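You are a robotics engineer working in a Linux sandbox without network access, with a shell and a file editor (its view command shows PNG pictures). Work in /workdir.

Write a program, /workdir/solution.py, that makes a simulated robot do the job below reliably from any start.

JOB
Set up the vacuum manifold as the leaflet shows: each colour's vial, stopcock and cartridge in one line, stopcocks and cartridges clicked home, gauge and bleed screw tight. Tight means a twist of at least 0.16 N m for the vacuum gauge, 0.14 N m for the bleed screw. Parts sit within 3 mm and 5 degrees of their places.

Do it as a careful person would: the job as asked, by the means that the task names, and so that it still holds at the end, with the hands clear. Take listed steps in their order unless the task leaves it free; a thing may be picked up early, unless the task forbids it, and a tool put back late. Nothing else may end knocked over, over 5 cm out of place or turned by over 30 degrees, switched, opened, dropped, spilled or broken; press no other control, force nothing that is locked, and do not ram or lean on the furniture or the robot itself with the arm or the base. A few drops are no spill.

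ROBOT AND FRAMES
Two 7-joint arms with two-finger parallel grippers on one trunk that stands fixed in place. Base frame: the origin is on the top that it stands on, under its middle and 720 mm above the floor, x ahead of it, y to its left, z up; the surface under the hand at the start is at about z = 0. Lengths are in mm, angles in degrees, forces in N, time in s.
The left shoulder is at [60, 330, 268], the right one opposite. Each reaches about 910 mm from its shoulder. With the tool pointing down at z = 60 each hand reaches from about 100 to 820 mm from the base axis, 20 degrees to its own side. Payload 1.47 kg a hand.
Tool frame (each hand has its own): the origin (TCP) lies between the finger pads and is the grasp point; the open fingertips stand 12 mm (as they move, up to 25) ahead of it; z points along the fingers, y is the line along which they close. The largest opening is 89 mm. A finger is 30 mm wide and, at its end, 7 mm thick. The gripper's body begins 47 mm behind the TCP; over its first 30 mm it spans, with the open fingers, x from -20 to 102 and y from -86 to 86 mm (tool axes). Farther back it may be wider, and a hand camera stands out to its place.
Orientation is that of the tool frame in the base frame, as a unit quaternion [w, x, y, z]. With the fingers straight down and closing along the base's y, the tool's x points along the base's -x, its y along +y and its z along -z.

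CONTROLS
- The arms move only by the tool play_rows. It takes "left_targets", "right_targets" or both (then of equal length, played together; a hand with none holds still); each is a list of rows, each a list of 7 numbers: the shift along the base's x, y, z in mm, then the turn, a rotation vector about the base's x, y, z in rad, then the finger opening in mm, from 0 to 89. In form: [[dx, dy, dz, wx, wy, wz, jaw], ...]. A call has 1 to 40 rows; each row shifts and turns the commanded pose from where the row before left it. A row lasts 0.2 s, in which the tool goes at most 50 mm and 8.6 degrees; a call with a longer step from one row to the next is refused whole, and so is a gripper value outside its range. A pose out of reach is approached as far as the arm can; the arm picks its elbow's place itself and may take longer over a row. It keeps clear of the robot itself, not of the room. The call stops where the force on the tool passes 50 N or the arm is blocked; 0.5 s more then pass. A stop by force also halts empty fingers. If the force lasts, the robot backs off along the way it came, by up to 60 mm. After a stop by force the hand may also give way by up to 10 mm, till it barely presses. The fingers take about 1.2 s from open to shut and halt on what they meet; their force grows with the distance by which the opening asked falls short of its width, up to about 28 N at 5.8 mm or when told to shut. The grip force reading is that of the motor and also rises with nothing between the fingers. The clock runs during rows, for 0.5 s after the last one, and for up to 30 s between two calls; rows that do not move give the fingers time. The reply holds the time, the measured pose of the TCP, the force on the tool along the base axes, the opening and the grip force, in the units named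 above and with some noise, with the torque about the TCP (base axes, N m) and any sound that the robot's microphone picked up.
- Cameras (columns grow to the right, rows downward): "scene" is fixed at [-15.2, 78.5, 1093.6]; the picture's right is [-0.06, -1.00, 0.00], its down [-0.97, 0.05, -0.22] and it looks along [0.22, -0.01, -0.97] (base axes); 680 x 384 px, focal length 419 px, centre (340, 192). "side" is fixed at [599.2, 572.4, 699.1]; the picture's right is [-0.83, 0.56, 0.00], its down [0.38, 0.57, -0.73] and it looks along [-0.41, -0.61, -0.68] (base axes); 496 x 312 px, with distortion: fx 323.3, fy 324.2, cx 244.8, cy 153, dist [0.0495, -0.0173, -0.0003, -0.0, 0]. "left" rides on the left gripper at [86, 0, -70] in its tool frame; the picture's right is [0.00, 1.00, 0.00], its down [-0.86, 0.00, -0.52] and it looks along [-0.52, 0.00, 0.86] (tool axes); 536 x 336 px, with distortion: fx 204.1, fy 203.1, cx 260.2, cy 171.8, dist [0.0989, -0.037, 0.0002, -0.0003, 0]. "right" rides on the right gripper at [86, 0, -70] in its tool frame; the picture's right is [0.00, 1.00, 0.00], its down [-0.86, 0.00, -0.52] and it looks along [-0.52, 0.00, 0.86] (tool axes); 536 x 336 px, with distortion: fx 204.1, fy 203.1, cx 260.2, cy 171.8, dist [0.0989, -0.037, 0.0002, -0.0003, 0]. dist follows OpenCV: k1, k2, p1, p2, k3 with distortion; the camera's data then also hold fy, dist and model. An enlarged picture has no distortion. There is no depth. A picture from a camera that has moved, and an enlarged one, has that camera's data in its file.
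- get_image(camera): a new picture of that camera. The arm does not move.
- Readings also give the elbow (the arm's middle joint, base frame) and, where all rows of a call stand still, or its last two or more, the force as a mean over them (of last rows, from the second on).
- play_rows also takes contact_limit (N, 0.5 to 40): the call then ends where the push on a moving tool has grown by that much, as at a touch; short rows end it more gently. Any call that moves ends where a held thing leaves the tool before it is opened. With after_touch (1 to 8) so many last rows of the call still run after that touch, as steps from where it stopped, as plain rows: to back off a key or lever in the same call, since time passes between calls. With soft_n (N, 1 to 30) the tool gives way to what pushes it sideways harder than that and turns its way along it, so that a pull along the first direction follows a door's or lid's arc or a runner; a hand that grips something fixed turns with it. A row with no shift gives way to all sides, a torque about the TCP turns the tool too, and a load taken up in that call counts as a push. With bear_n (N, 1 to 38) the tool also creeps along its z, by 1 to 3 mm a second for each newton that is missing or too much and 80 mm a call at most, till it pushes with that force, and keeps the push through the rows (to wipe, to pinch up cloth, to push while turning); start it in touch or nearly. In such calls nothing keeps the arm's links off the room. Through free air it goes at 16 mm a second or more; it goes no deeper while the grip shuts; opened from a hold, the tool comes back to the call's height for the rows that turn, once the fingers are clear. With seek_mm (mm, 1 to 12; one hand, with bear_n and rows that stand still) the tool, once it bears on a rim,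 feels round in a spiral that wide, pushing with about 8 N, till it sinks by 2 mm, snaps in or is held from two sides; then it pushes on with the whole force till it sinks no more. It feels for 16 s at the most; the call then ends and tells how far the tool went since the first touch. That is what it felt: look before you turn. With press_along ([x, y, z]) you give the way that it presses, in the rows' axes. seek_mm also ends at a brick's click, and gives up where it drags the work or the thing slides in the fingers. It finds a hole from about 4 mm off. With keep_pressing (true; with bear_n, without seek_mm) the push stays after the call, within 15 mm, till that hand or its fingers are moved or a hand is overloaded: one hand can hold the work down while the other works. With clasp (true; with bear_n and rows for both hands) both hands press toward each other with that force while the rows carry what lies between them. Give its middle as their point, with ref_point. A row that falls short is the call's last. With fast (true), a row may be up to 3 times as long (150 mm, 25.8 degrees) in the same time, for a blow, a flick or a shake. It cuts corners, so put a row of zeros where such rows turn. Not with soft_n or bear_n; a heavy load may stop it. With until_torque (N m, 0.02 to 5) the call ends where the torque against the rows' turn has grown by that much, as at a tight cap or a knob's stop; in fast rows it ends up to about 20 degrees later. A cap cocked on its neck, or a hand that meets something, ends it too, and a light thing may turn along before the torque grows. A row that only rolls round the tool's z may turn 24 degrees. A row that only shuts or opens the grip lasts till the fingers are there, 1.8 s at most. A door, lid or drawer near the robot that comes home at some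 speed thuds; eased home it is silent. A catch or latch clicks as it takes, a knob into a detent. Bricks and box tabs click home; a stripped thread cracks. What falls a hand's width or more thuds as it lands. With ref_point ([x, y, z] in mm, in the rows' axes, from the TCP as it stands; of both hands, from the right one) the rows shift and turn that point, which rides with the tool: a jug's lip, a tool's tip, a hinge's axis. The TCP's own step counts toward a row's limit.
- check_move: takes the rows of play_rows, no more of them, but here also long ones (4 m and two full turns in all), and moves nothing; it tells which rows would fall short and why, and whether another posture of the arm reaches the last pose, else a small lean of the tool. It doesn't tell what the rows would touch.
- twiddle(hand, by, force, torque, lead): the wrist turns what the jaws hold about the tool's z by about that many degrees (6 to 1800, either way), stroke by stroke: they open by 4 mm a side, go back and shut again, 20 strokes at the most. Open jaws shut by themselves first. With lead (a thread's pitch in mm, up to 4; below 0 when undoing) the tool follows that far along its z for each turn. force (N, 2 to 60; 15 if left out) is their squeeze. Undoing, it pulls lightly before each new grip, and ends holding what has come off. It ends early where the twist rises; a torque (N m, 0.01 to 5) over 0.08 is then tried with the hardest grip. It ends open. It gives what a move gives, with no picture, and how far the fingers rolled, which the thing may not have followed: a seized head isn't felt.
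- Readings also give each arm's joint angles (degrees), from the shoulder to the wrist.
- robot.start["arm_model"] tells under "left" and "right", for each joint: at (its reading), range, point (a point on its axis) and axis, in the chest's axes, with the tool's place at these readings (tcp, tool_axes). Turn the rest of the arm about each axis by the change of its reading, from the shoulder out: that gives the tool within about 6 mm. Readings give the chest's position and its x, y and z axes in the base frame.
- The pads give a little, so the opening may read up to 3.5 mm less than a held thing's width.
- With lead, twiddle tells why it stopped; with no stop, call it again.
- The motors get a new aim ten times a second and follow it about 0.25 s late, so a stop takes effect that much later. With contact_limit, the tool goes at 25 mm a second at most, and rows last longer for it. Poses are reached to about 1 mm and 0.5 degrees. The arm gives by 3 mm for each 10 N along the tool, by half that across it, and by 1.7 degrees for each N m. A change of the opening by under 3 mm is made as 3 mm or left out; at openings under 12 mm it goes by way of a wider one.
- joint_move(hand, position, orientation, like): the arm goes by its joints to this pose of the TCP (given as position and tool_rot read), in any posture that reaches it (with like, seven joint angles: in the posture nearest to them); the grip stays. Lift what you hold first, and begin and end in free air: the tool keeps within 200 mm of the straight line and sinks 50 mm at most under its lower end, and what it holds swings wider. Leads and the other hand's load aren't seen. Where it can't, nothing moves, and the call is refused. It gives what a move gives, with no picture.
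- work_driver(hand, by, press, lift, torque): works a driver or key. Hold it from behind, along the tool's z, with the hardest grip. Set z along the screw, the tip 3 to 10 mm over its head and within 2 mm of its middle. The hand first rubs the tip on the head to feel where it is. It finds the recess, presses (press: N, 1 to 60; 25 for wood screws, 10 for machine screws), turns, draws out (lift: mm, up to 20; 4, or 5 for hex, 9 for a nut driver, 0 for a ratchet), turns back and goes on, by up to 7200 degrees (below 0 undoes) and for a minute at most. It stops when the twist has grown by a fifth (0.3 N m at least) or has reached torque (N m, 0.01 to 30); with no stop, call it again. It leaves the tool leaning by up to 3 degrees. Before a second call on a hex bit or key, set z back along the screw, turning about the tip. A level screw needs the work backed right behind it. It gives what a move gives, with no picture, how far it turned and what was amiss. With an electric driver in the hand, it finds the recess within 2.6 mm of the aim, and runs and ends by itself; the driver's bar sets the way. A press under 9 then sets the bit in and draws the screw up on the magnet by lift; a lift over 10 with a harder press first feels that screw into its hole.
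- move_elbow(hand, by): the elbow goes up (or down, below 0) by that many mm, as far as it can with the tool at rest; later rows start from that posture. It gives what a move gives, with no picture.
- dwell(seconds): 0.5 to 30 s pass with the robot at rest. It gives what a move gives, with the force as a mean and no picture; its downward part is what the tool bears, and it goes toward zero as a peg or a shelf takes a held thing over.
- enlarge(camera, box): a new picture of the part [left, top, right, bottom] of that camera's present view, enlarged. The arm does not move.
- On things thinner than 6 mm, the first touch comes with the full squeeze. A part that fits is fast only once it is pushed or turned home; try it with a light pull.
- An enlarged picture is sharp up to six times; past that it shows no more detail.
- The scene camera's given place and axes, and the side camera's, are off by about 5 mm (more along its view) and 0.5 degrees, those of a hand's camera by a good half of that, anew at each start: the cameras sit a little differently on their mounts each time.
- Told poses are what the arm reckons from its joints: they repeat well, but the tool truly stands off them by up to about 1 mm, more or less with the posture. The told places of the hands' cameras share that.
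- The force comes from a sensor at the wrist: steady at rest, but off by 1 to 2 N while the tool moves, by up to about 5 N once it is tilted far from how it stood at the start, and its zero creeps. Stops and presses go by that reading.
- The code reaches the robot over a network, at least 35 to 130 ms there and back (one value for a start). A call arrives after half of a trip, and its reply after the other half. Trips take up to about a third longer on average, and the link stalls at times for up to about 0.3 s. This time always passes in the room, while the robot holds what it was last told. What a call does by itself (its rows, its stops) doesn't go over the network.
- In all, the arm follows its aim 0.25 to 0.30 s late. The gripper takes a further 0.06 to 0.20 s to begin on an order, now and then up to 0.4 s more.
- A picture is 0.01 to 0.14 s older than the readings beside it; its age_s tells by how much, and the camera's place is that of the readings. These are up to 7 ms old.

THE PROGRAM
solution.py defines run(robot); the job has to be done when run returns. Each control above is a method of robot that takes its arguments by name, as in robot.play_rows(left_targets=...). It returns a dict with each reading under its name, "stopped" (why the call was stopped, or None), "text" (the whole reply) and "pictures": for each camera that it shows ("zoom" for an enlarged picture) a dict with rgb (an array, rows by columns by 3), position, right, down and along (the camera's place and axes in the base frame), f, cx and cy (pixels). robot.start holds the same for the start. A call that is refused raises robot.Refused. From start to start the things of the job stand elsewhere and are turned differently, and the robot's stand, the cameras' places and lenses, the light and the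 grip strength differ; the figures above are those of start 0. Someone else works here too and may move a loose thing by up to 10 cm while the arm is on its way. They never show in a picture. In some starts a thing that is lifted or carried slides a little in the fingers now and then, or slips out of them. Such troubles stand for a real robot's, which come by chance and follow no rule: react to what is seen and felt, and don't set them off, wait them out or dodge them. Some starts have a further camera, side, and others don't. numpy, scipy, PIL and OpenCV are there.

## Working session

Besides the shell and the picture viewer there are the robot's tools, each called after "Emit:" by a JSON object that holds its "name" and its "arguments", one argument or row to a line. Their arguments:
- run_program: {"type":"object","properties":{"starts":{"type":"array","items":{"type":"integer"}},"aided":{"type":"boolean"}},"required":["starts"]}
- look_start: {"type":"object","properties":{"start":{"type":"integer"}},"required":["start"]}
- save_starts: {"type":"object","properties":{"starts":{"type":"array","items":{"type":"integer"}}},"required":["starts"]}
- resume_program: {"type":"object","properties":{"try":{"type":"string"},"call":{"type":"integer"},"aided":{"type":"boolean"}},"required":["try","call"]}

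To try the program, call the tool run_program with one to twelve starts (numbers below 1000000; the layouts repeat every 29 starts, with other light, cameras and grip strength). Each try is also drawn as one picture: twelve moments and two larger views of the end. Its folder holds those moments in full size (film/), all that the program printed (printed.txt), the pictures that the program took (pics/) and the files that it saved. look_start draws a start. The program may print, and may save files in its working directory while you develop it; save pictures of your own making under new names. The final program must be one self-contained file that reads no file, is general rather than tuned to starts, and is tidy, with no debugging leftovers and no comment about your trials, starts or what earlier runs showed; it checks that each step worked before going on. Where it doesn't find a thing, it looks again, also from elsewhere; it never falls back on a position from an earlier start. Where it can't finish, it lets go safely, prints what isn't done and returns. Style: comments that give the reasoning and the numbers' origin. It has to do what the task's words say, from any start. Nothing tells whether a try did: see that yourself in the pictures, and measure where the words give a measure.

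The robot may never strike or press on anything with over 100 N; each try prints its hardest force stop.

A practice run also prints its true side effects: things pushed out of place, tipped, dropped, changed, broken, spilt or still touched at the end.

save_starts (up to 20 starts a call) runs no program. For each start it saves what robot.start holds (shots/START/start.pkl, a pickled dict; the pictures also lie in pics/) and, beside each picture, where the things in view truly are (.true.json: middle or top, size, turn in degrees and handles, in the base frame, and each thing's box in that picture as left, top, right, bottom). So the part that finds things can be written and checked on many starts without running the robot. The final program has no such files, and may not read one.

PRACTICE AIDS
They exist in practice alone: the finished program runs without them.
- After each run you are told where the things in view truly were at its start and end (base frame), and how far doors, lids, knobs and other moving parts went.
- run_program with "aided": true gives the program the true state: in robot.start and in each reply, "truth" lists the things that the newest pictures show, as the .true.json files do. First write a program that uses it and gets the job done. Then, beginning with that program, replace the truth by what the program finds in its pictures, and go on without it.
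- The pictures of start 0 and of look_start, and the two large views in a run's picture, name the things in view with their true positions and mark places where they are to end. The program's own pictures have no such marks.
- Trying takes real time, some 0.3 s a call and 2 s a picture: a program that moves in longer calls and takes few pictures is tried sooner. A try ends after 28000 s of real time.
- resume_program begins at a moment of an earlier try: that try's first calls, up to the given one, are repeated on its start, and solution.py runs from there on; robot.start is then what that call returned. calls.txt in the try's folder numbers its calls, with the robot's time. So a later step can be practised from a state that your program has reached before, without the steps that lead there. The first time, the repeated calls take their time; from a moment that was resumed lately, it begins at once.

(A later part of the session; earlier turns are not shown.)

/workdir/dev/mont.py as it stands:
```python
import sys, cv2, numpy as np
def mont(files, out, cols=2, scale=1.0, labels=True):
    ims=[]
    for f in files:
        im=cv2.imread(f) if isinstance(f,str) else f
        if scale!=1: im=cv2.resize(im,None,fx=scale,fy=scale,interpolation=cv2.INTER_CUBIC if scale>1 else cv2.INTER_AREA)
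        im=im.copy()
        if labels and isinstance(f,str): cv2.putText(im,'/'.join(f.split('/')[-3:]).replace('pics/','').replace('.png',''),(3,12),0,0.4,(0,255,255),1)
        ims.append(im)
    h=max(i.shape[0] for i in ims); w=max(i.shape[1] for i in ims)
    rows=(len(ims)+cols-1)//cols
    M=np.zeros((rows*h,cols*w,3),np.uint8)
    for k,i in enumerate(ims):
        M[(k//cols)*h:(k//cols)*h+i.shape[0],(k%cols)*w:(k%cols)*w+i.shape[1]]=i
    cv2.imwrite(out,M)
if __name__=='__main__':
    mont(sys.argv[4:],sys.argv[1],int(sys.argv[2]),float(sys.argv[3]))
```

View /workdir/view/a.png

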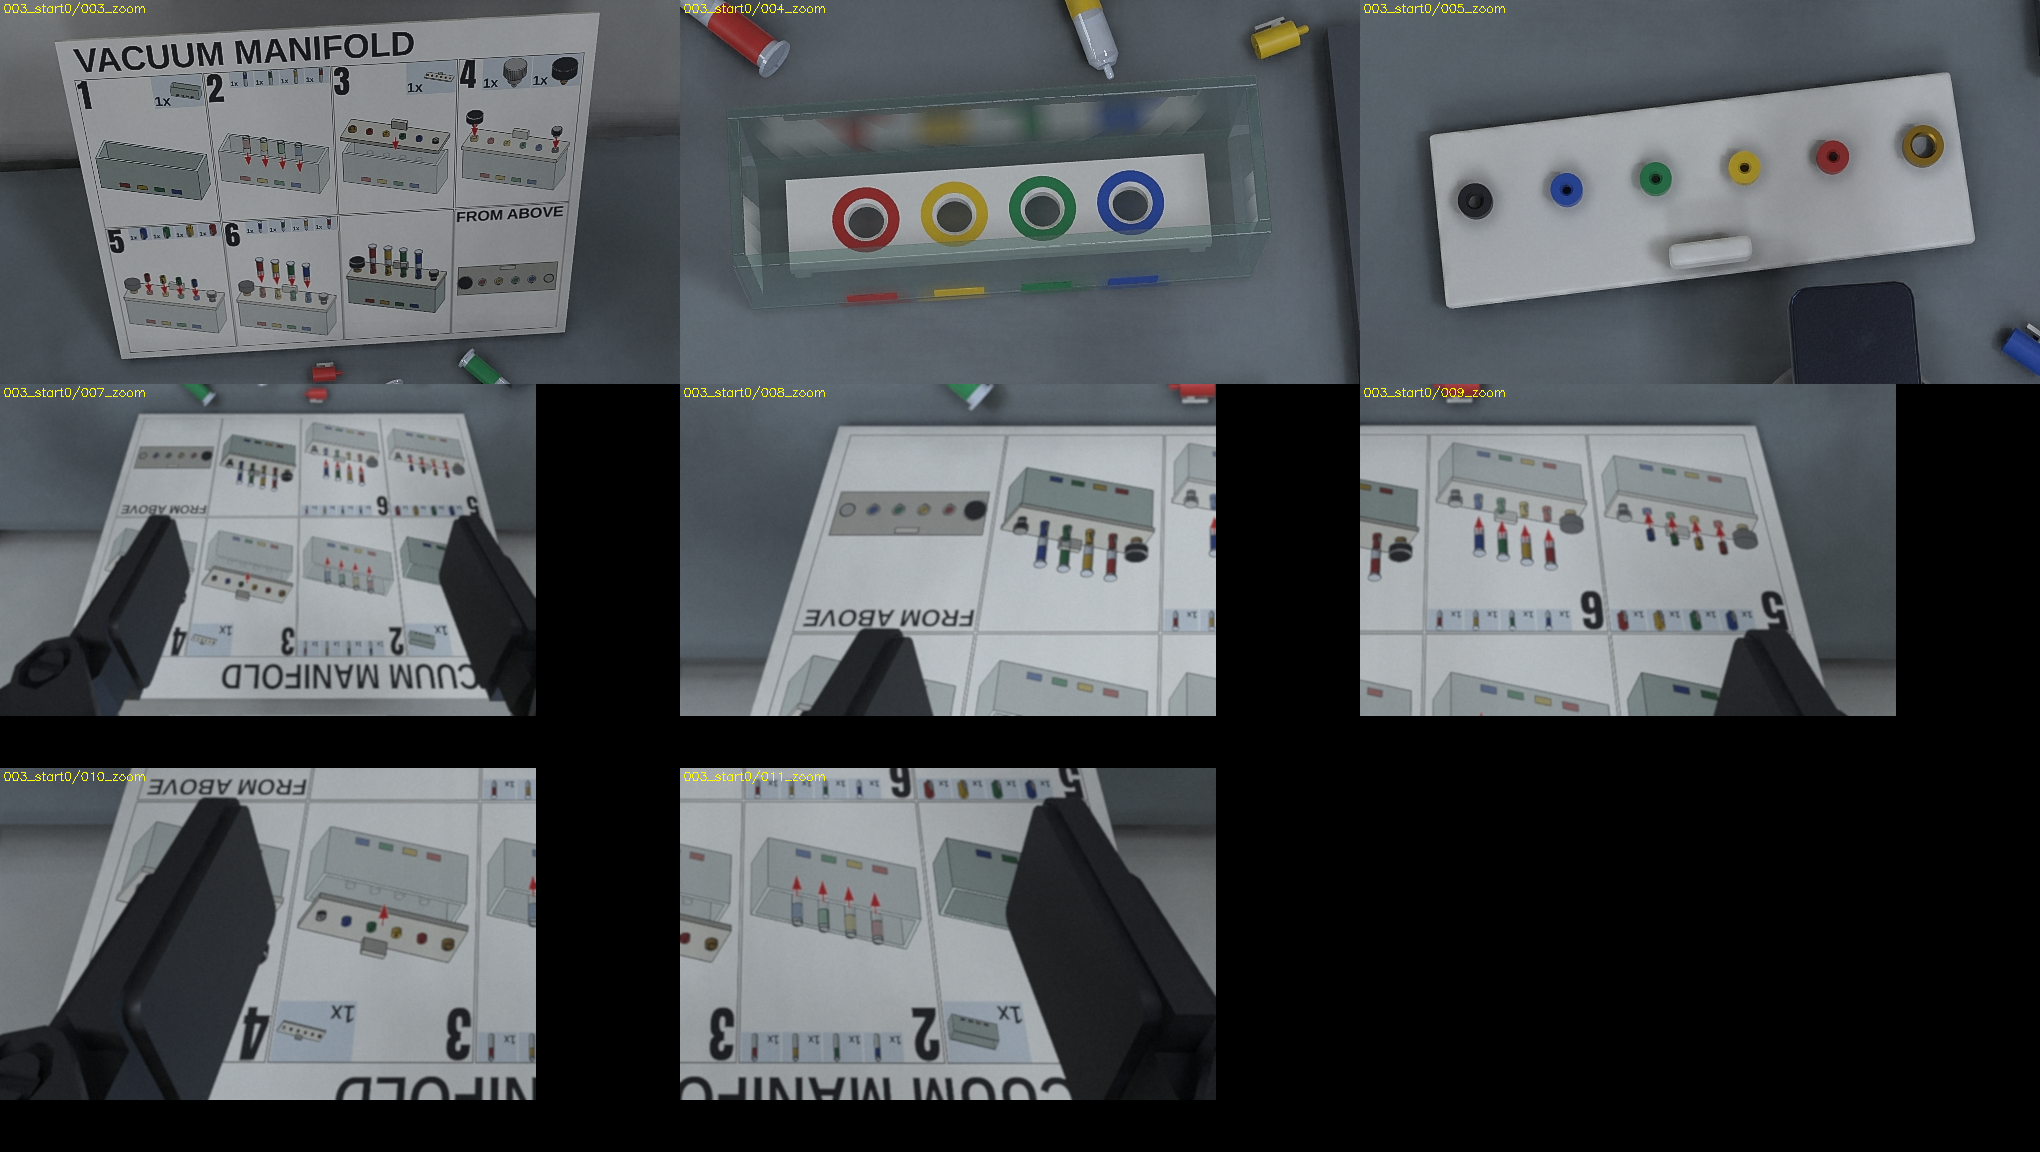

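```bash
cd /workdir; cat > dev/truth.py <<'EOF'
import json,glob
def truth(i):
    T={}
    for f in glob.glob(f'/workdir/shots/{i}/pics/*.true.json'):
        for t in json.load(open(f))['things']:
            T[t['name']]=t
    return T
if __name__=='__main__':
    import pickle,os
    for i in range(29):
        T=truth(i)
        d=pickle.load(open(f'/workdir/shots/{i}/start.pkl','rb'))
        print(i,'cams',list(d['pictures']),'L',d['left_position'],'R',d['right_position'],'sh',d['arm_model']['left']['point'][0],d['chest position'], 'sc',d['pictures']['scene']['position'],d['pictures']['scene']['f'])
        s=''
        for n in sorted(T):
            t=T[n]
            nm=''.join(w[:2] if k else w[0] for k,w in enumerate(n.split()))
            if 'vial' in n and not ('green' in n or 'yellow' in n): continue
            s+=f"{nm}({t['centre'][0]:.0f},{t['centre'][1]:.0f},{t['centre'][2]:.0f};{t['yaw']:.0f},{t['tilt']}) "
        print('   ',s)
EOF
python3 dev/truth.py
cat > solution.py <<'EOF'
import numpy as np
def run(robot):
    robot.play_rows(left_targets=[[-10,30,10,0,0,0,89]]*8, right_targets=[[-10,-30,10,0,0,0,89]]*8)
    for b in ([240,15,340,72],[325,10,425,67],[245,65,345,122],[325,60,425,117]):
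        robot.enlarge(camera="scene", box=b)
    robot.enlarge(camera="scene", box=[310,110,410,167])
    robot.enlarge(camera="scene", box=[380,220,480,277])
    robot.enlarge(camera="scene", box=[440,115,540,172])
    robot.enlarge(camera="scene", box=[190,130,320,205])
    robot.enlarge(camera="side", box=[230,215,330,300])
    robot.enlarge(camera="side", box=[200,130,330,210])
    robot.enlarge(camera="side", box=[150,160,240,250])
    robot.enlarge(camera="side", box=[220,95,300,145])
EOF
```

```text
0 cams ['scene', 'right', 'left', 'side'] L [369.0, 132.0, 337.5] R [344.1, -187.4, 373.9] sh [60.0, 330.0, 0.0] [0.0, -0.1, 267.8] sc [ -15.2   78.5 1093.6] 419.1
    bsc(39,-175,15;-120,0) bca(106,-154,9;15,87) bst(45,-93,6;142,90) gca(415,-79,9;-135,87) gcovi(392,324,42;-76,0) gst(391,-331,6;29,90) l(559,60,133;-90,0) mli(131,59,19;93,0) rca(392,191,9;47,87) rst(437,77,6;-179,90) vga(345,-359,19;-73,0) yca(383,8,9;-164,87) ycovi(258,290,42;-76,0) yst(366,-88,5;-163,90) 
1 cams ['scene', 'right', 'left', 'side'] L [390.8, 464.9, 281.9] R [390.0, 32.1, 294.4] sh [60.0, 330.0, 0.0] [0.0, 0.0, 268.1] sc [-1.0900e+01 -1.0000e-01  1.0641e+03] 326.3
    bsc(408,157,15;-58,0) bca(349,-212,9;-32,87) bst(479,177,6;163,90) gca(471,-56,9;-109,87) gcovi(352,533,42;-87,0) gst(71,-82,6;-83,90) mli(273,419,19;9,0) rca(216,238,9;82,87) rst(171,93,5;-61,90) vga(89,65,19;83,0) yca(424,-142,9;-70,88) ycovi(214,526,42;-87,0) yst(453,54,6;-36,90) 
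2 cams ['scene', 'right', 'left', 'side'] L [83.2, 729.9, 375.3] R [389.3, 41.1, 338.7] sh [60.0, 330.0, 0.0] [0.0, 0.0, 268.1] sc [ 491.   221.1 1184.9] 395.1
    bsc(458,180,15;87,0) bca(171,59,9;-3,87) bst(387,290,5;31,90) fho(320,-45,8;-90,0) gca(212,192,9;13,87) gcovi(316,592,42;-69,0) gst(574,-30,6;165,90) mli(272,415,19;11,0) rca(142,123,9;43,87) rst(338,-223,6;80,90) vga(448,34,19;-115,0) yca(473,-174,9;168,87) ycovi(187,541,42;-69,0) yst(138,6,6;-75,90) 
3 cams ['scene', 'right', 'left', 'side'] L [373.5, 117.6, 318.3] R [361.7, -150.8, 314.8] sh [60.0, 330.0, 0.0] [0.0, -0.0, 268.1] sc [ -66.5 -143.4 1025.1] 413.4
    bsc(415,-125,15;176,0) bca(442,17,9;111,87) bst(394,-48,6;-21,90) gca(272,-403,14;30,96) gcovi(452,274,42;-112,0) gst(142,-197,6;-15,90) mli(345,169,19;-8,0) mta(330,-40,46;-90,0) rca(125,-93,9;76,87) rst(496,-249,5;-177,90) vga(108,12,19;-20,0) yca(236,-108,9;81,87) ycovi(324,326,42;-112,0) yst(402,-177,5;-6,90) 
4 cams ['scene', 'right', 'left', 'side'] L [395.5, 240.1, 334.3] R [490.8, -61.4, 340.6] sh [60.0, 330.0, 0.0] [-0.0, 0.0, 267.9] sc [  88.7  279.6 1024.8] 473.3
    bsc(471,-120,15;-152,0) bca(402,-147,9;79,88) bst(68,-79,6;-12,90) gca(141,-187,9;-77,87) gcovi(442,387,42;-76,0) gst(440,132,6;-35,90) l(605,23,133;-89,0) mli(291,222,19;7,0) rca(444,15,9;68,87) rst(109,-225,6;161,90) vga(328,-390,19;-179,0) yca(442,-91,9;-76,87) ycovi(308,353,42;-76,0) yst(510,-305,5;93,90) 
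5 cams ['scene', 'right', 'left', 'side'] L [68.5, 730.5, 302.6] R [388.3, 50.4, 287.3] sh [60.0, 330.0, 0.0] [0.0, 0.1, 267.8] sc [ 419.3  151.4 1502.6] 527.5
    bsc(223,220,15;-111,0) bca(116,97,9;133,87) bst(262,150,5;-117,90) fho(320,-45,8;-90,0) gca(461,197,9;96,87) gcovi(252,502,42;-112,0) gst(579,-26,5;-108,90) mli(313,407,19;4,0) rca(90,-120,9;-112,87) rst(467,-68,6;169,90) vga(465,10,19;-167,0) yca(413,80,9;180,87) ycovi(124,554,42;-112,0) yst(214,166,6;-174,90) 
6 cams ['scene', 'right', 'left', 'side'] L [381.4, 89.7, 366.6] R [403.2, -226.8, 319.4] sh [60.0, 330.0, 0.0] [0.0, -0.1, 268.1] sc [ -83.7   21.1 1029. ] 527.5
    bsc(499,-332,15;68,0) bca(234,-140,9;-19,87) bst(167,-258,6;81,90) fho(320,-295,8;-90,0) gca(438,-95,9;60,87) gcovi(395,313,42;-86,0) gst(489,-222,5;-47,90) mli(171,72,19;-72,0) rca(425,-1,9;170,87) rst(183,-171,6;-66,90) vga(117,-113,19;126,0) yca(239,-94,9;-175,87) ycovi(257,304,42;-86,0) yst(291,-439,6;-48,90) 
7 cams ['scene', 'right', 'left', 'side'] L [401.1, 230.9, 278.8] R [377.4, -103.8, 307.8] sh [60.0, 330.0, 0.0] [-0.0, 0.2, 268.0] sc [-97.3  13.4 784.4] 248.9
    bsc(351,-296,15;140,0) bca(167,-114,9;15,87) bst(492,-130,6;-100,90) gca(89,-64,9;110,87) gcovi(308,430,42;-95,0) gst(218,43,5;-53,90) l(593,138,133;-87,0) mli(341,320,19;-11,0) mta(330,110,46;-90,0) rca(444,95,9;57,87) rst(414,188,6;-50,90) vga(263,-288,19;-38,0) yca(482,-188,9;-136,88) yst(220,195,5;-17,90) 
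8 cams ['scene', 'right', 'left', 'side'] L [415.9, 201.4, 297.3] R [435.3, -158.1, 298.0] sh [60.0, 330.0, 0.0] [-0.1, -0.1, 268.1] sc [  75.1  -29.8 1079.8] 414.1
    bsc(475,-184,15;-175,0) bca(249,-33,9;48,88) bst(377,-308,5;-66,90) gca(438,-9,9;-125,87) gcovi(447,444,42;-63,0) gst(520,-169,6;-93,90) mli(203,187,19;78,0) mta(330,110,46;-90,0) rca(445,125,9;-118,87) rst(107,-142,6;-100,90) vga(459,-90,19;-66,0) yca(369,-275,9;161,87) ycovi(324,381,42;-63,0) yst(182,-309,5;91,90) 
9 cams ['scene', 'right', 'left', 'side'] L [412.2, 209.4, 314.0] R [378.9, -98.9, 344.5] sh [60.0, 330.0, 0.0] [0.1, 0.0, 268.0] sc [ -79.1  308.9 1370.8] 527.5
    bsc(502,-325,15;-105,0) bca(381,-142,9;177,87) bst(412,64,6;-112,90) gca(167,-160,9;117,87) gcovi(354,359,42;-100,0) gst(258,-100,5;127,90) mli(330,245,19;2,0) mta(330,10,46;-90,0) rca(430,-405,9;-139,87) rst(192,-74,6;125,90) vga(187,30,19;-78,0) yca(248,90,9;-99,87) ycovi(219,383,42;-100,0) yst(430,-174,6;-41,90) 
10 cams ['scene', 'right', 'left', 'side'] L [319.6, 27.6, 365.5] R [459.1, -474.6, 311.9] sh [60.0, 330.0, 0.0] [0.0, -0.1, 268.2] sc [ 528.6 -176.2 1059.3] 401.0
    bsc(372,-404,15;-107,0) bca(200,-267,9;67,87) bst(445,-58,5;131,90) gca(278,-138,9;166,87) gcovi(350,300,42;-63,0) gst(249,-404,6;160,90) mli(160,56,19;-95,0) mta(330,10,46;-90,0) rca(165,-138,9;94,87) rst(470,-180,6;-49,90) vga(303,-420,19;-103,0) yca(213,-142,9;-131,87) ycovi(227,237,42;-63,0) yst(476,-333,6;-41,90) 
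11 cams ['scene', 'right', 'left', 'side'] L [427.5, 177.4, 292.1] R [351.1, -173.2, 368.8] sh [60.0, 330.0, 0.0] [-0.0, 0.0, 267.9] sc [ -70.    77.2 1047.3] 500.4
    bsc(400,-202,15;145,0) bca(407,-465,9;-21,87) bst(163,-230,6;-137,90) gca(58,-197,9;109,87) gcovi(415,281,42;-83,0) gst(203,-82,6;99,90) mli(210,162,19;0,0) rca(352,35,9;63,87) rst(194,-145,6;105,90) vga(192,-410,20;-2,90) yca(389,-126,9;50,87) ycovi(278,264,42;-83,0) yst(385,-6,6;12,90) 
12 cams ['scene', 'right', 'left', 'side'] L [382.9, 81.0, 339.1] R [398.0, -235.8, 299.9] sh [60.0, 330.0, 0.0] [0.1, -0.0, 268.1] sc [ -90.8  -67.4 1060.9] 527.5
    bsc(375,-88,15;-137,0) bca(426,-306,9;96,87) bst(92,-411,5;-57,90) gca(185,-195,9;-113,87) gcovi(393,306,42;-55,0) gst(344,-522,6;54,90) l(559,-90,133;-90,0) mli(263,131,19;3,0) rca(392,-39,9;171,87) rst(135,-169,5;-165,90) vga(270,-527,19;167,0) yca(186,-23,9;-101,87) ycovi(279,228,42;-55,0) yst(348,-190,6;-24,90) 
13 cams ['scene', 'right', 'left', 'side'] L [450.5, 404.2, 336.3] R [461.1, -39.2, 355.9] sh [60.0, 330.0, 0.0] [-0.0, 0.2, 267.9] sc [  64.    41.7 1110.3] 369.6
    bsc(502,-197,15;71,0) bca(317,-311,9;147,87) bst(95,-118,6;47,90) gca(122,-210,9;1,87) gcovi(454,417,42;-109,0) gst(95,-76,5;108,90) mli(350,310,19;-173,0) rca(440,75,9;-168,87) rst(125,90,5;-112,90) vga(212,106,19;153,0) yca(239,7,9;133,87) ycovi(324,462,42;-109,0) yst(421,-294,6;154,90) 
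14 cams ['scene', 'right', 'left', 'side'] L [373.7, 116.3, 308.7] R [362.8, -145.5, 348.2] sh [60.0, 330.0, 0.0] [-0.2, -0.1, 267.9] sc [   9.3  -95.9 1029.5] 481.0
    bsc(465,-286,15;88,0) bca(151,72,9;10,87) bst(483,-76,6;-172,90) gca(423,87,9;-161,87) gcovi(502,339,42;-87,0) gst(263,-100,6;-154,90) mli(304,203,19;-3,0) mta(330,10,46;-90,0) rca(118,-124,9;115,87) rst(396,-62,6;15,90) vga(220,-25,19;-74,0) yca(435,-160,9;-40,87) ycovi(364,331,42;-87,0) yst(134,-58,6;7,90) 
15 cams ['scene', 'right', 'left', 'side'] L [68.3, 730.5, 276.1] R [389.9, 38.6, 301.6] sh [60.0, 330.0, 0.0] [-0.1, -0.1, 268.0] sc [ 258.1  608.3 1415.9] 527.5
    bsc(466,33,15;-45,0) bca(159,-33,9;-119,87) bst(460,315,6;171,90) fho(320,55,8;-90,0) gca(202,389,9;-80,87) gcovi(475,635,42;-112,0) gst(445,237,6;-169,90) mli(133,591,19;-77,0) rca(222,205,9;79,87) rst(265,383,6;119,90) vga(122,101,19;52,0) yca(432,392,9;-133,87) ycovi(348,687,42;-112,0) yst(304,-91,5;0,90) 
16 cams ['scene', 'right', 'left', 'side'] L [462.9, 14.9, 296.6] R [349.8, -374.0, 339.6] sh [60.0, 330.0, 0.0] [-0.1, -0.1, 268.0] sc [-171.    38.4 1384.1] 527.5
    bsc(259,-533,15;34,0) bca(203,-433,9;-167,88) bst(481,-438,6;54,90) gca(229,-192,9;86,87) gcovi(396,282,42;-84,0) gst(444,-331,5;42,90) l(609,-90,133;-90,0) mli(280,121,19;-8,0) rca(444,-93,9;-39,87) rst(113,-125,6;82,90) vga(204,-113,19;-96,0) yca(429,-228,9;2,87) ycovi(258,267,42;-84,0) yst(186,-291,6;156,90) 
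17 cams ['scene', 'right', 'left', 'side'] L [428.0, 450.5, 302.6] R [454.4, 87.4, 273.7] sh [60.0, 330.0, 0.0] [-0.1, -0.0, 268.0] sc [  79.    42.4 1047.6] 378.1
    bsc(279,-105,23;-26,0) bca(143,-161,9;70,87) bst(452,172,6;155,90) gca(511,-89,9;-74,87) gcovi(405,534,42;-93,0) gst(260,111,6;-120,90) l(609,210,133;-90,0) mli(226,438,19;2,0) rca(353,58,9;174,87) rst(411,115,6;-42,90) vga(144,-41,19;121,0) yca(144,81,9;83,87) ycovi(267,541,42;-93,0) yst(445,309,6;-34,90) 
18 cams ['scene', 'right', 'left', 'side'] L [186.3, 710.3, 276.3] R [388.1, 56.0, 293.3] sh [60.0, 330.0, 0.0] [-0.2, 0.2, 268.1] sc [  -6.2  115.4 1122. ] 435.2
    bsc(169,-54,15;-55,0) bca(419,-184,9;0,87) bst(429,337,6;-79,90) gca(142,-136,9;145,87) gcovi(418,537,42;-92,0) gst(399,106,6;51,90) mli(284,417,19;165,0) mta(330,210,46;-90,0) rca(169,189,9;75,87) rst(212,-233,6;64,90) vga(475,-64,19;123,0) yca(170,88,9;32,87) ycovi(280,542,42;-92,0) yst(232,173,6;-51,90) 
19 cams ['scene', 'right', 'left', 'side'] L [368.7, 131.4, 310.8] R [354.9, -166.2, 354.3] sh [60.0, 330.0, 0.0] [0.1, 0.0, 268.0] sc [ -21.6 -119.5 1047.6] 496.7
    bsc(459,-69,15;-100,0) bca(423,-154,9;-99,87) bst(474,-447,5;118,90) gca(475,-147,9;-77,87) gcovi(305,128,42;-110,0) gst(198,-78,6;-39,90) mli(444,104,19;95,0) rca(147,-87,9;26,87) rst(486,-214,6;-152,90) vga(183,-9,19;-46,0) yca(520,-320,9;-53,87) ycovi(176,175,42;-110,0) yst(180,-234,6;157,90) 
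20 cams ['scene', 'right', 'left', 'side'] L [429.1, 172.9, 303.2] R [346.4, -182.0, 351.8] sh [60.0, 330.0, 0.0] [-0.1, -0.2, 268.1] sc [   1.8  -72.9 1081.2] 361.8
    bsc(134,-244,15;175,0) bca(236,-5,9;106,87) bst(234,-425,5;43,90) gca(430,-315,9;-28,88) gcovi(435,331,42;-109,0) gst(116,26,5;-58,90) l(600,8,133;-91,0) mli(260,202,19;-175,0) rca(502,-300,9;-95,87) rst(132,-153,5;-48,90) vga(445,-112,19;114,0) yca(249,-339,9;178,87) ycovi(305,375,42;-109,0) yst(464,200,6;-150,90) 
21 cams ['scene', 'right', 'left', 'side'] L [373.4, 117.8, 312.3] R [359.9, -291.5, 359.3] sh [60.0, 330.0, 0.0] [-0.1, 0.1, 268.0] sc [ -18.2 -182.  1047.2] 513.2
    bsc(402,-246,15;-137,0) bca(465,-192,9;104,87) bst(448,-123,6;58,90) gca(439,-34,9;-9,87) gcovi(377,263,42;-78,0) gst(158,-303,6;12,90) mli(297,118,19;-6,0) rca(87,-186,9;7,87) rst(431,-138,5;165,90) vga(327,-480,19;-47,0) yca(198,-95,9;-80,87) ycovi(242,234,42;-78,0) yst(240,-182,6;68,90) 
22 cams ['scene', 'right', 'left', 'side'] L [380.0, 264.2, 359.1] R [461.4, -29.7, 362.8] sh [60.0, 330.0, 0.0] [0.1, -0.0, 268.1] sc [ -75.9   78.2 1072. ] 527.5
    bsc(356,-309,15;4,0) bca(446,50,9;-146,87) bst(163,60,6;-101,90) gca(444,-44,9;142,87) gcovi(287,495,42;-54,0) gst(123,-156,6;-77,90) l(609,110,133;-90,0) mli(368,300,19;177,0) rca(182,125,9;-117,87) rst(442,108,6;94,90) vga(286,-281,19;152,0) yca(244,99,9;-178,87) ycovi(176,413,42;-54,0) yst(379,227,6;-11,90) 
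23 cams ['scene', 'right', 'left', 'side'] L [396.7, 237.5, 341.8] R [372.3, -120.6, 301.7] sh [60.0, 330.0, 0.0] [-0.2, -0.1, 268.1] sc [ -23.9  -42.4 1060.4] 527.5
    bsc(393,-248,15;60,0) bca(291,-404,9;-93,87) bst(166,-205,13;169,120) gca(86,-92,9;-84,87) gcovi(336,349,42;-108,0) gst(376,42,6;115,90) mli(319,227,19;3,0) mta(280,10,46;-90,0) rca(456,-373,9;12,87) rst(318,-147,6;137,90) vga(180,-341,19;45,0) yca(352,-98,9;-127,87) ycovi(205,391,42;-108,0) yst(4,-145,6;45,90) 
24 cams ['scene', 'right', 'left', 'side'] L [422.8, 328.9, 299.4] R [508.4, -29.9, 311.4] sh [60.0, 330.0, 0.0] [0.0, -0.0, 267.9] sc [ -77.4  143.3 1103.1] 476.9
    bsc(167,-106,15;-80,0) bca(321,-346,9;-66,87) bst(205,-213,6;-130,90) gca(242,44,9;-144,87) gcovi(314,362,42;-107,0) gst(431,-114,6;25,90) l(592,159,133;-93,0) mli(256,520,19;-179,0) rca(427,161,9;-128,87) rst(469,-202,5;-161,90) vga(163,137,19;-122,0) yca(546,-137,9;109,87) ycovi(182,402,42;-107,0) yst(451,32,6;83,90) 
25 cams ['scene', 'right', 'left', 'side'] L [377.4, 104.4, 293.1] R [391.9, -300.2, 284.2] sh [60.0, 330.0, 0.0] [0.0, -0.1, 268.1] sc [  42.5 -218.2 1076.6] 470.3
    bsc(230,-198,15;178,0) bca(404,-137,9;-154,88) bst(168,-422,6;-88,90) fho(320,-345,8;-90,0) gca(220,6,9;48,87) gcovi(462,286,42;-64,0) gst(193,-94,6;-132,90) mli(317,107,19;-3,0) rca(248,-123,9;-43,87) rst(392,-44,6;-24,90) vga(166,-179,19;63,0) yca(463,-375,9;-113,87) ycovi(339,224,42;-64,0) yst(440,-153,6;14,90) 
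26 cams ['scene', 'right', 'left', 'side'] L [67.5, 730.4, 278.8] R [453.6, 91.4, 267.1] sh [60.0, 330.0, 0.0] [-0.0, -0.1, 268.1] sc [ -16.8   95.5 1137.4] 487.1
    bsc(197,226,15;109,0) bca(424,-75,9;-12,88) bst(447,163,6;138,90) gca(552,-140,9;80,87) gcovi(387,567,42;-95,0) gst(442,89,6;140,90) l(609,210,133;-90,0) mli(265,399,19;-3,0) rca(151,12,9;-144,87) rst(215,-58,7;12,90) vga(273,-163,20;-178,90) yca(153,-166,9;113,87) ycovi(250,579,42;-95,0) yst(219,146,5;-26,90) 
27 cams ['scene', 'right', 'left', 'side'] L [362.5, 148.1, 333.6] R [375.2, -112.0, 328.8] sh [60.0, 330.0, 0.0] [-0.0, 0.1, 267.9] sc [-99.5  -6.2 781.7] 259.1
    bsc(238,-55,15;-120,180) bca(436,-24,9;157,87) bst(483,-152,6;149,90) gca(173,2,9;-80,87) gcovi(481,364,42;-98,0) gst(206,33,5;-34,90) mli(147,163,19;147,0) mta(330,60,46;-90,0) rca(492,-227,9;-21,87) rst(383,-300,5;-37,90) vga(104,-40,19;-164,0) yca(336,-388,9;-78,87) ycovi(345,384,42;-98,0) yst(395,-47,5;-60,90) 
28 cams ['scene', 'right', 'left', 'side'] L [146.3, 720.8, 288.6] R [387.7, -54.6, 280.1] sh [60.0, 330.0, 0.0] [-0.1, -0.2, 267.9] sc [-98.6  17.6 784.2] 294.4
    bsc(527,-119,15;15,0) bca(121,-18,9;-67,87) bst(425,-70,5;8,90) fho(320,-145,8;-90,0) gca(215,52,9;142,87) gcovi(311,461,42;-84,0) gst(389,-93,23;0,0) mli(327,330,19;3,0) rca(380,-299,9;-168,87) rst(259,-284,6;169,90) vga(167,-219,19;-81,0) yca(421,30,9;-136,87) ycovi(173,448,42;-84,0) yst(436,-205,6;-77,90) 
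```

Emit:
{"name": "run_program", "arguments": {
  "starts": [0]
}}

```text
start 0: the program ran to its end; ended at 4 s after 13 calls; force stops 0; side effects: none; picture: runs/004_start0/film.png
truly, at the start (base frame, mm): manifold lid middle [131.0, 59.0, 19.0], turned 93.0 degrees; red collection vial middle [347.0, 313.0, 42.0], turned -76.0 degrees; yellow collection vial middle [258.0, 290.0, 42.0], turned -76.0 degrees; green collection vial middle [392.0, 324.0, 42.0], turned -76.0 degrees; blue collection vial middle [303.0, 301.0, 42.0], turned -76.0 degrees; vacuum gauge middle [345.0, -359.0, 19.0], turned -73.0 degrees; bleed screw middle [39.0, -175.0, 15.0], turned -120.0 degrees; red stopcock middle [437.0, 77.0, 6.0], turned -179.0 degrees; yellow stopcock middle [366.0, -88.0, 5.0], turned -163.0 degrees; green stopcock middle [391.0, -331.0, 6.0], turned 29.0 degrees; blue stopcock middle [45.0, -93.0, 6.0], turned 142.0 degrees; red cartridge middle [392.0, 191.0, 9.0], turned 47.0 degrees; yellow cartridge middle [383.0, 8.0, 9.0], turned -164.0 degrees; green cartridge middle [415.0, -79.0, 9.0], turned -135.0 degrees; blue cartridge middle [106.0, -154.0, 9.0], turned 15.0 degrees; leaflet middle [559.0, 60.0, 133.0], turned -90.0 degrees
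truly, at the end (base frame, mm): manifold lid middle [131.0, 59.0, 19.0], turned 93.0 degrees; red collection vial middle [347.0, 313.0, 42.0], turned -76.0 degrees; yellow collection vial middle [258.0, 290.0, 42.0], turned -76.0 degrees; green collection vial middle [392.0, 324.0, 42.0], turned -76.0 degrees; blue collection vial middle [303.0, 301.0, 42.0], turned -76.0 degrees; vacuum gauge middle [345.0, -359.0, 19.0], turned -73.0 degrees; bleed screw middle [39.0, -175.0, 15.0], turned -120.0 degrees; red stopcock middle [437.0, 77.0, 6.0], turned -179.0 degrees; yellow stopcock middle [366.0, -88.0, 5.0], turned -163.0 degrees; green stopcock middle [391.0, -331.0, 6.0], turned 29.0 degrees; blue stopcock middle [45.0, -93.0, 6.0], turned 142.0 degrees; red cartridge middle [392.0, 191.0, 9.0], turned 47.0 degrees; yellow cartridge middle [383.0, 8.0, 9.0], turned -164.0 degrees; green cartridge middle [415.0, -79.0, 9.0], turned -135.0 degrees; blue cartridge middle [106.0, -154.0, 9.0], turned 15.0 degrees; vial holder middle [325.0, 307.0, 13.0], turned -76.0 degrees
```

```bash
cd /workdir; python3 dev/mont.py view/a.png 3 1 runs/004_start0/pics/*zoom.png; python3 - <<'EOF'
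import sys; sys.path.insert(0,'dev')
from truth import truth
seen=set()
for i in range(29):
    for n,t in truth(i).items():
        k=(n.split()[-1],tuple(t['size']))
        if k not in seen:
            seen.add(k); print(i,t)
EOF
```

```text
0 {'name': 'manifold lid', 'centre': [131.0, 59.0, 19.0], 'size': [250.0, 82.0, 38.0], 'yaw': 93.0, 'tilt': 0, 'foot_top_z': [0.0, 38.0]}
0 {'name': 'red collection vial', 'centre': [347.0, 313.0, 42.0], 'size': [16.0, 16.0, 74.0], 'yaw': -76.0, 'tilt': 0, 'foot_top_z': [5.0, 79.0], 'box': [360, 84, 388, 103]}
0 {'name': 'vacuum gauge', 'centre': [345.0, -359.0, 19.0], 'size': [40.0, 40.0, 37.0], 'yaw': -73.0, 'tilt': 0, 'foot_top_z': [0.0, 37.0], 'box': [-29, 76, -13, 101]}
0 {'name': 'bleed screw', 'centre': [39.0, -175.0, 15.0], 'size': [25.0, 25.0, 30.0], 'yaw': -120.0, 'tilt': 0, 'foot_top_z': [0.0, 30.0]}
0 {'name': 'red stopcock', 'centre': [437.0, 77.0, 6.0], 'size': [13.0, 18.0, 28.0], 'yaw': -179.0, 'tilt': 90, 'foot_top_z': [-3.0, 14.0], 'box': [227, 132, 241, 140]}
0 {'name': 'red cartridge', 'centre': [392.0, 191.0, 9.0], 'size': [21.0, 21.0, 73.0], 'yaw': 47.0, 'tilt': 87, 'foot_top_z': [-3.0, 21.0], 'box': [274, 97, 304, 128]}
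0 {'name': 'leaflet', 'centre': [559.0, 60.0, 133.0], 'size': [420.0, 193.0, 265.0], 'yaw': -90.0, 'tilt': 0, 'foot_top_z': [0.0, 265.0], 'box': [51, 146, 362, 328]}
1 {'name': 'vial holder', 'centre': [283.0, 529.0, 13.0], 'size': [40.0, 190.0, 25.0], 'yaw': -87.0, 'tilt': 0, 'foot_top_z': [0.0, 25.0], 'box': [291, -6, 331, 103]}
2 {'name': 'fittings holder', 'centre': [320.0, -45.0, 8.0], 'size': [170.0, 190.0, 16.0], 'yaw': -90.0, 'tilt': 0, 'foot_top_z': [0.0, 16.0], 'box': [-30, 173, 6, 225]}
3 {'name': 'manifold tank', 'centre': [330.0, -40.0, 46.0], 'size': [244.0, 76.0, 92.0], 'yaw': -90.0, 'tilt': 0, 'foot_top_z': [0.0, 92.0], 'box': [19, 45, 239, 115]}
```

View /workdir/view/a.png

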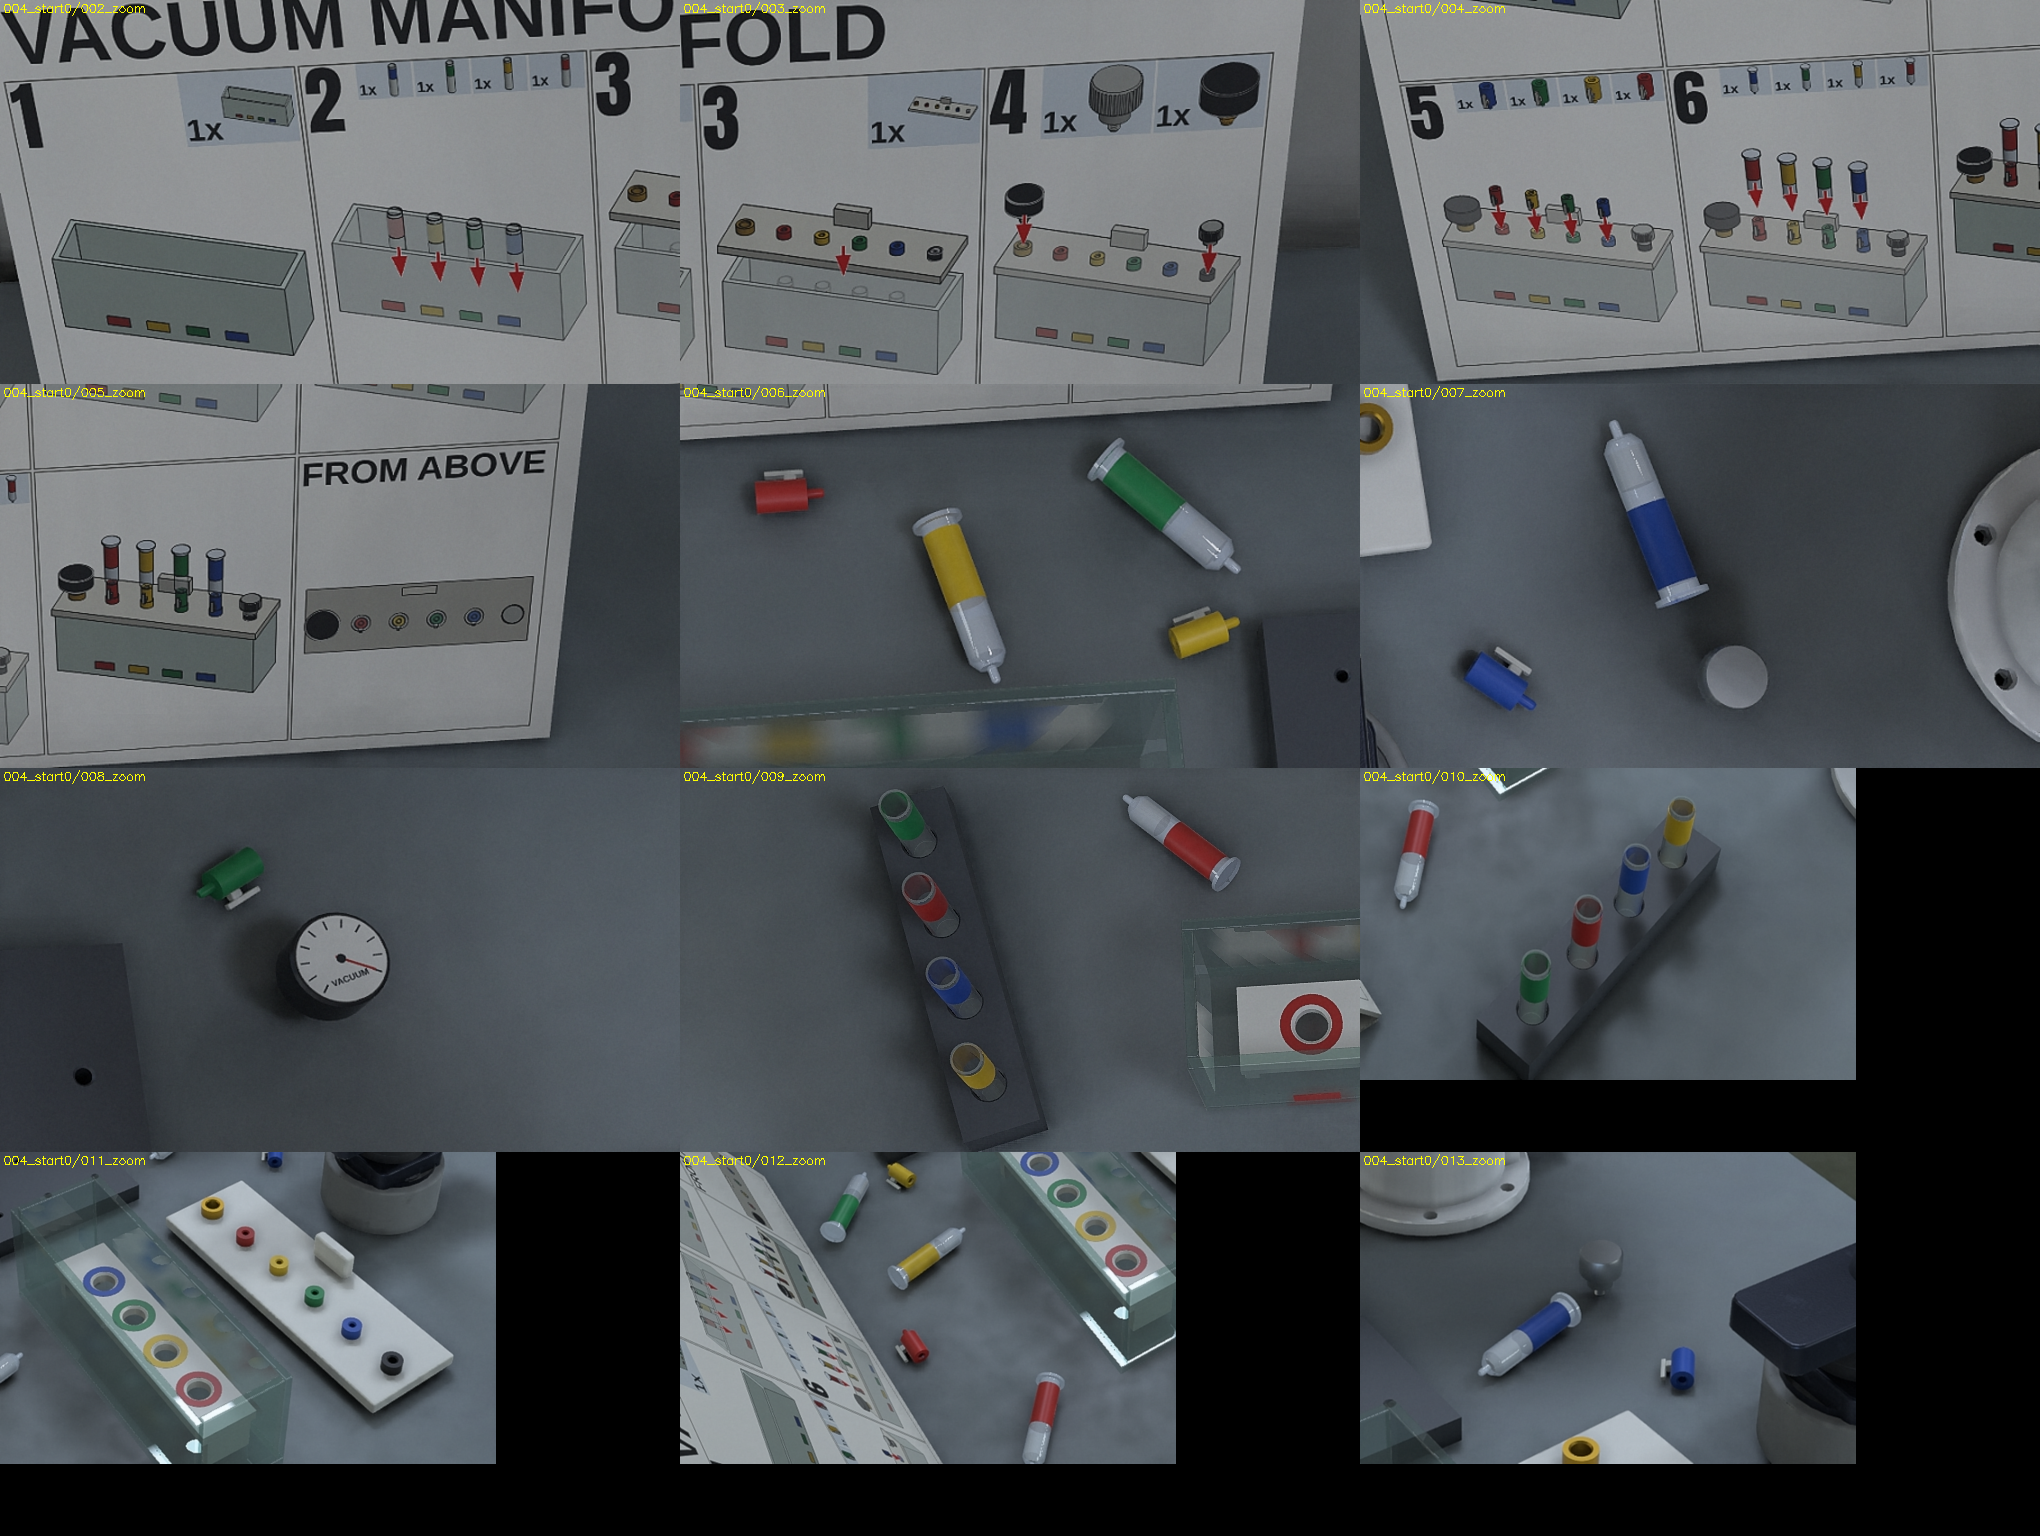

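```bash
cd /workdir
cat > dev/elib.py <<'EOF'
import numpy as np, cv2, pickle
from scipy.spatial.transform import Rotation as Rot
LOG=open('log.txt','w')
def log(*a):
    print(*[np.round(x,2).tolist() if isinstance(x,np.ndarray) else (round(x,3) if isinstance(x,float) else x) for x in a],file=LOG,flush=True)
def rot(axis,deg):
    a=np.array({'x':[1,0,0],'y':[0,1,0],'z':[0,0,1]}[axis] if isinstance(axis,str) else axis,float)
    return Rot.from_rotvec(a/np.linalg.norm(a)*np.radians(deg)).as_matrix()
R0=np.diag([-1.,1,-1])
def down(yaw=0,tilt=0):
    # tilt>0: camera side goes up (hand leans away from camera)
    return rot('z',yaw)@R0@rot('y',tilt)
def q2R(q): return Rot.from_quat([q[1],q[2],q[3],q[0]]).as_matrix()
def R2q(R):
    q=Rot.from_matrix(R).as_quat(); return [float(q[3]),float(q[0]),float(q[1]),float(q[2])]
class B:
    def __init__(s,robot):
        s.r=robot; s.s=dict(robot.start); s.jaw={h:min(89,s.s[h+'_finger_gap']) for h in('left','right')}; s.pics=[]; s.truth={}
        s.up(robot.start)
    def up(s,r):
        s.s.update(r); s.last=r
        for t in r.get('truth',[]) or []:
            s.truth[t['name']]=t
        return r
    def pose(s,h): return np.array(s.s[h+'_position']),q2R(s.s[h+'_tool_rot'])
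    def state(s,h,tag=''):
        p,R=s.pose(h)
        extra=[l for l in s.last['text'].split('\n') if not l.startswith(('left_','right_','chest','time','truth'))]
        log(tag,h,'t',s.s['time'],p,'z',R[:,2],'F',s.s[h+'_ft_force'],'T',s.s[h+'_wrist_torque'],'gap',s.s[h+'_finger_gap'],s.s[h+'_gripper_force'],'q',s.s[h+'_joint angles'],extra)
    def rows(s,h,p,R,jaw=None,step=40,astep=8):
        p0,Ra=s.pose(h)
        if p is None: p=p0
        if R is None: R=Ra
        if jaw is not None: s.jaw[h]=jaw
        d=np.array(p,float)-p0; w=Rot.from_matrix(R@Ra.T).as_rotvec()
        n=int(max(1,np.ceil(np.linalg.norm(d)/step),np.ceil(np.degrees(np.linalg.norm(w))/astep)))
        return [[*map(float,d/n),*map(float,w/n),float(s.jaw[h])]]*n
    def play(s,h,rows,**kw):
        for i in range(0,len(rows),40):
            r=s.up(s.r.play_rows(**{h+'_targets':rows[i:i+40]},**kw))
            if r['stopped']: log('STOP',r['stopped']); break
        return r
    def go(s,h,p=None,R=None,jaw=None,step=40,astep=8,**kw):
        return s.play(h,s.rows(h,p,R,jaw,step,astep),**kw)
    def by(s,h,d,**kw):
        return s.go(h,s.pose(h)[0]+np.array(d,float),**kw)
    def grip(s,h,jaw):
        s.jaw[h]=jaw
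        return s.play(h,[[0,0,0,0,0,0,jaw]])
    def jm(s,h,p,R,**kw):
        return s.up(s.r.joint_move(hand=h,position=[float(x) for x in p],orientation=R2q(R),**kw))
    def pic(s,cam):
        r=s.up(s.r.get_image(camera=cam)); return r['pictures'][cam]
    def cam(s,cam):
        c=s.r.start['pictures'].get(cam) or s.cams[cam]
        if cam in('left','right'):
            p,R=s.pose(cam)
            a=np.radians(31.2)
            return dict(c,position=p+R@np.array([86.5,0,-70]),right=R[:,1],down=R@np.array([-np.cos(a),0,-np.sin(a)]),along=R@np.array([-np.sin(a),0,np.cos(a)]))
        return c
    def zoom(s,cam,P,k=4):
        c=s.cam(cam); d=np.array(P,float)-c['position']; z=d@c['along']
        u=c['cx']+c['f']*(d@c['right'])/z; v=c['cy']+c['f']*(d@c['down'])/z
        H,W=c['rgb'].shape[:2]; w=W/k; hh=H/k
        l=min(max(u-w/2,0),W-w); t=min(max(v-hh/2,0),H-hh)
        r=s.up(s.r.enlarge(camera=cam,box=[int(l),int(t),int(l+w),int(t+hh)])); return r['pictures']['zoom']
EOF
cat > dev/mk.sh <<'EOF'
#!/bin/bash
# build an experiment: elib + given file
cat /workdir/dev/elib.py "$@" > /workdir/solution.py
EOF
chmod +x dev/mk.sh
cat > dev/e1.py <<'EOF'
def run(robot):
    b=B(robot)
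    log(robot.start.get('truth'))
    # table touch with different openings (right hand)
    b.go('right',[200,-400,120],down(0))
    for jaw in (89,60,40,25,16,0):
        b.grip('right',jaw)
        b.go('right',[200,-400,32],down(0))
        b.state('right','above')
        b.by('right',[0,0,-25],step=1,contact_limit=3)
        b.state('right','touch %d'%jaw)
        b.by('right',[0,0,15])
    b.go('right',[300,-400,250],down(0),jaw=25)
    # left looks at the lid and tank from several views
    b.go('left',[369,132,280],down(0))
    b.go('left',[210,59,150],down(0)); b.state('left'); b.pic('left'); b.zoom('left',[131,59,10],2)
    b.go('left',[330,60,190],down(0)); b.state('left'); b.pic('left'); b.zoom('left',[330,60,40],2)
    b.go('left',[330,200,190],down(90)); b.state('left'); b.pic('left'); b.zoom('left',[330,130,60],2)
    b.go('left',[330,60,190],down(90)); b.state('left'); b.pic('left'); b.zoom('left',[330,60,40],2)
    b.go('left',[250,60,150],down(170)); b.state('left'); b.pic('left'); b.zoom('left',[131,59,10],2); b.zoom('left',[131,59,10],4); b.zoom('left',[131,-31,10],6); b.zoom('left',[131,149,10],6)
    b.zoom('left',[0,0,60],2)
    b.go('left',[300,-100,250],down(170))
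    b.go('left',[300,-100,250],down(260)); b.state('left'); b.pic('left')
    b.zoom('scene',[300,-400,300],3); b.zoom('side',[300,-100,300],2.5); b.zoom('side',[300,-400,300],3)
EOF
dev/mk.sh dev/e1.py
```

```text
(no output)
```

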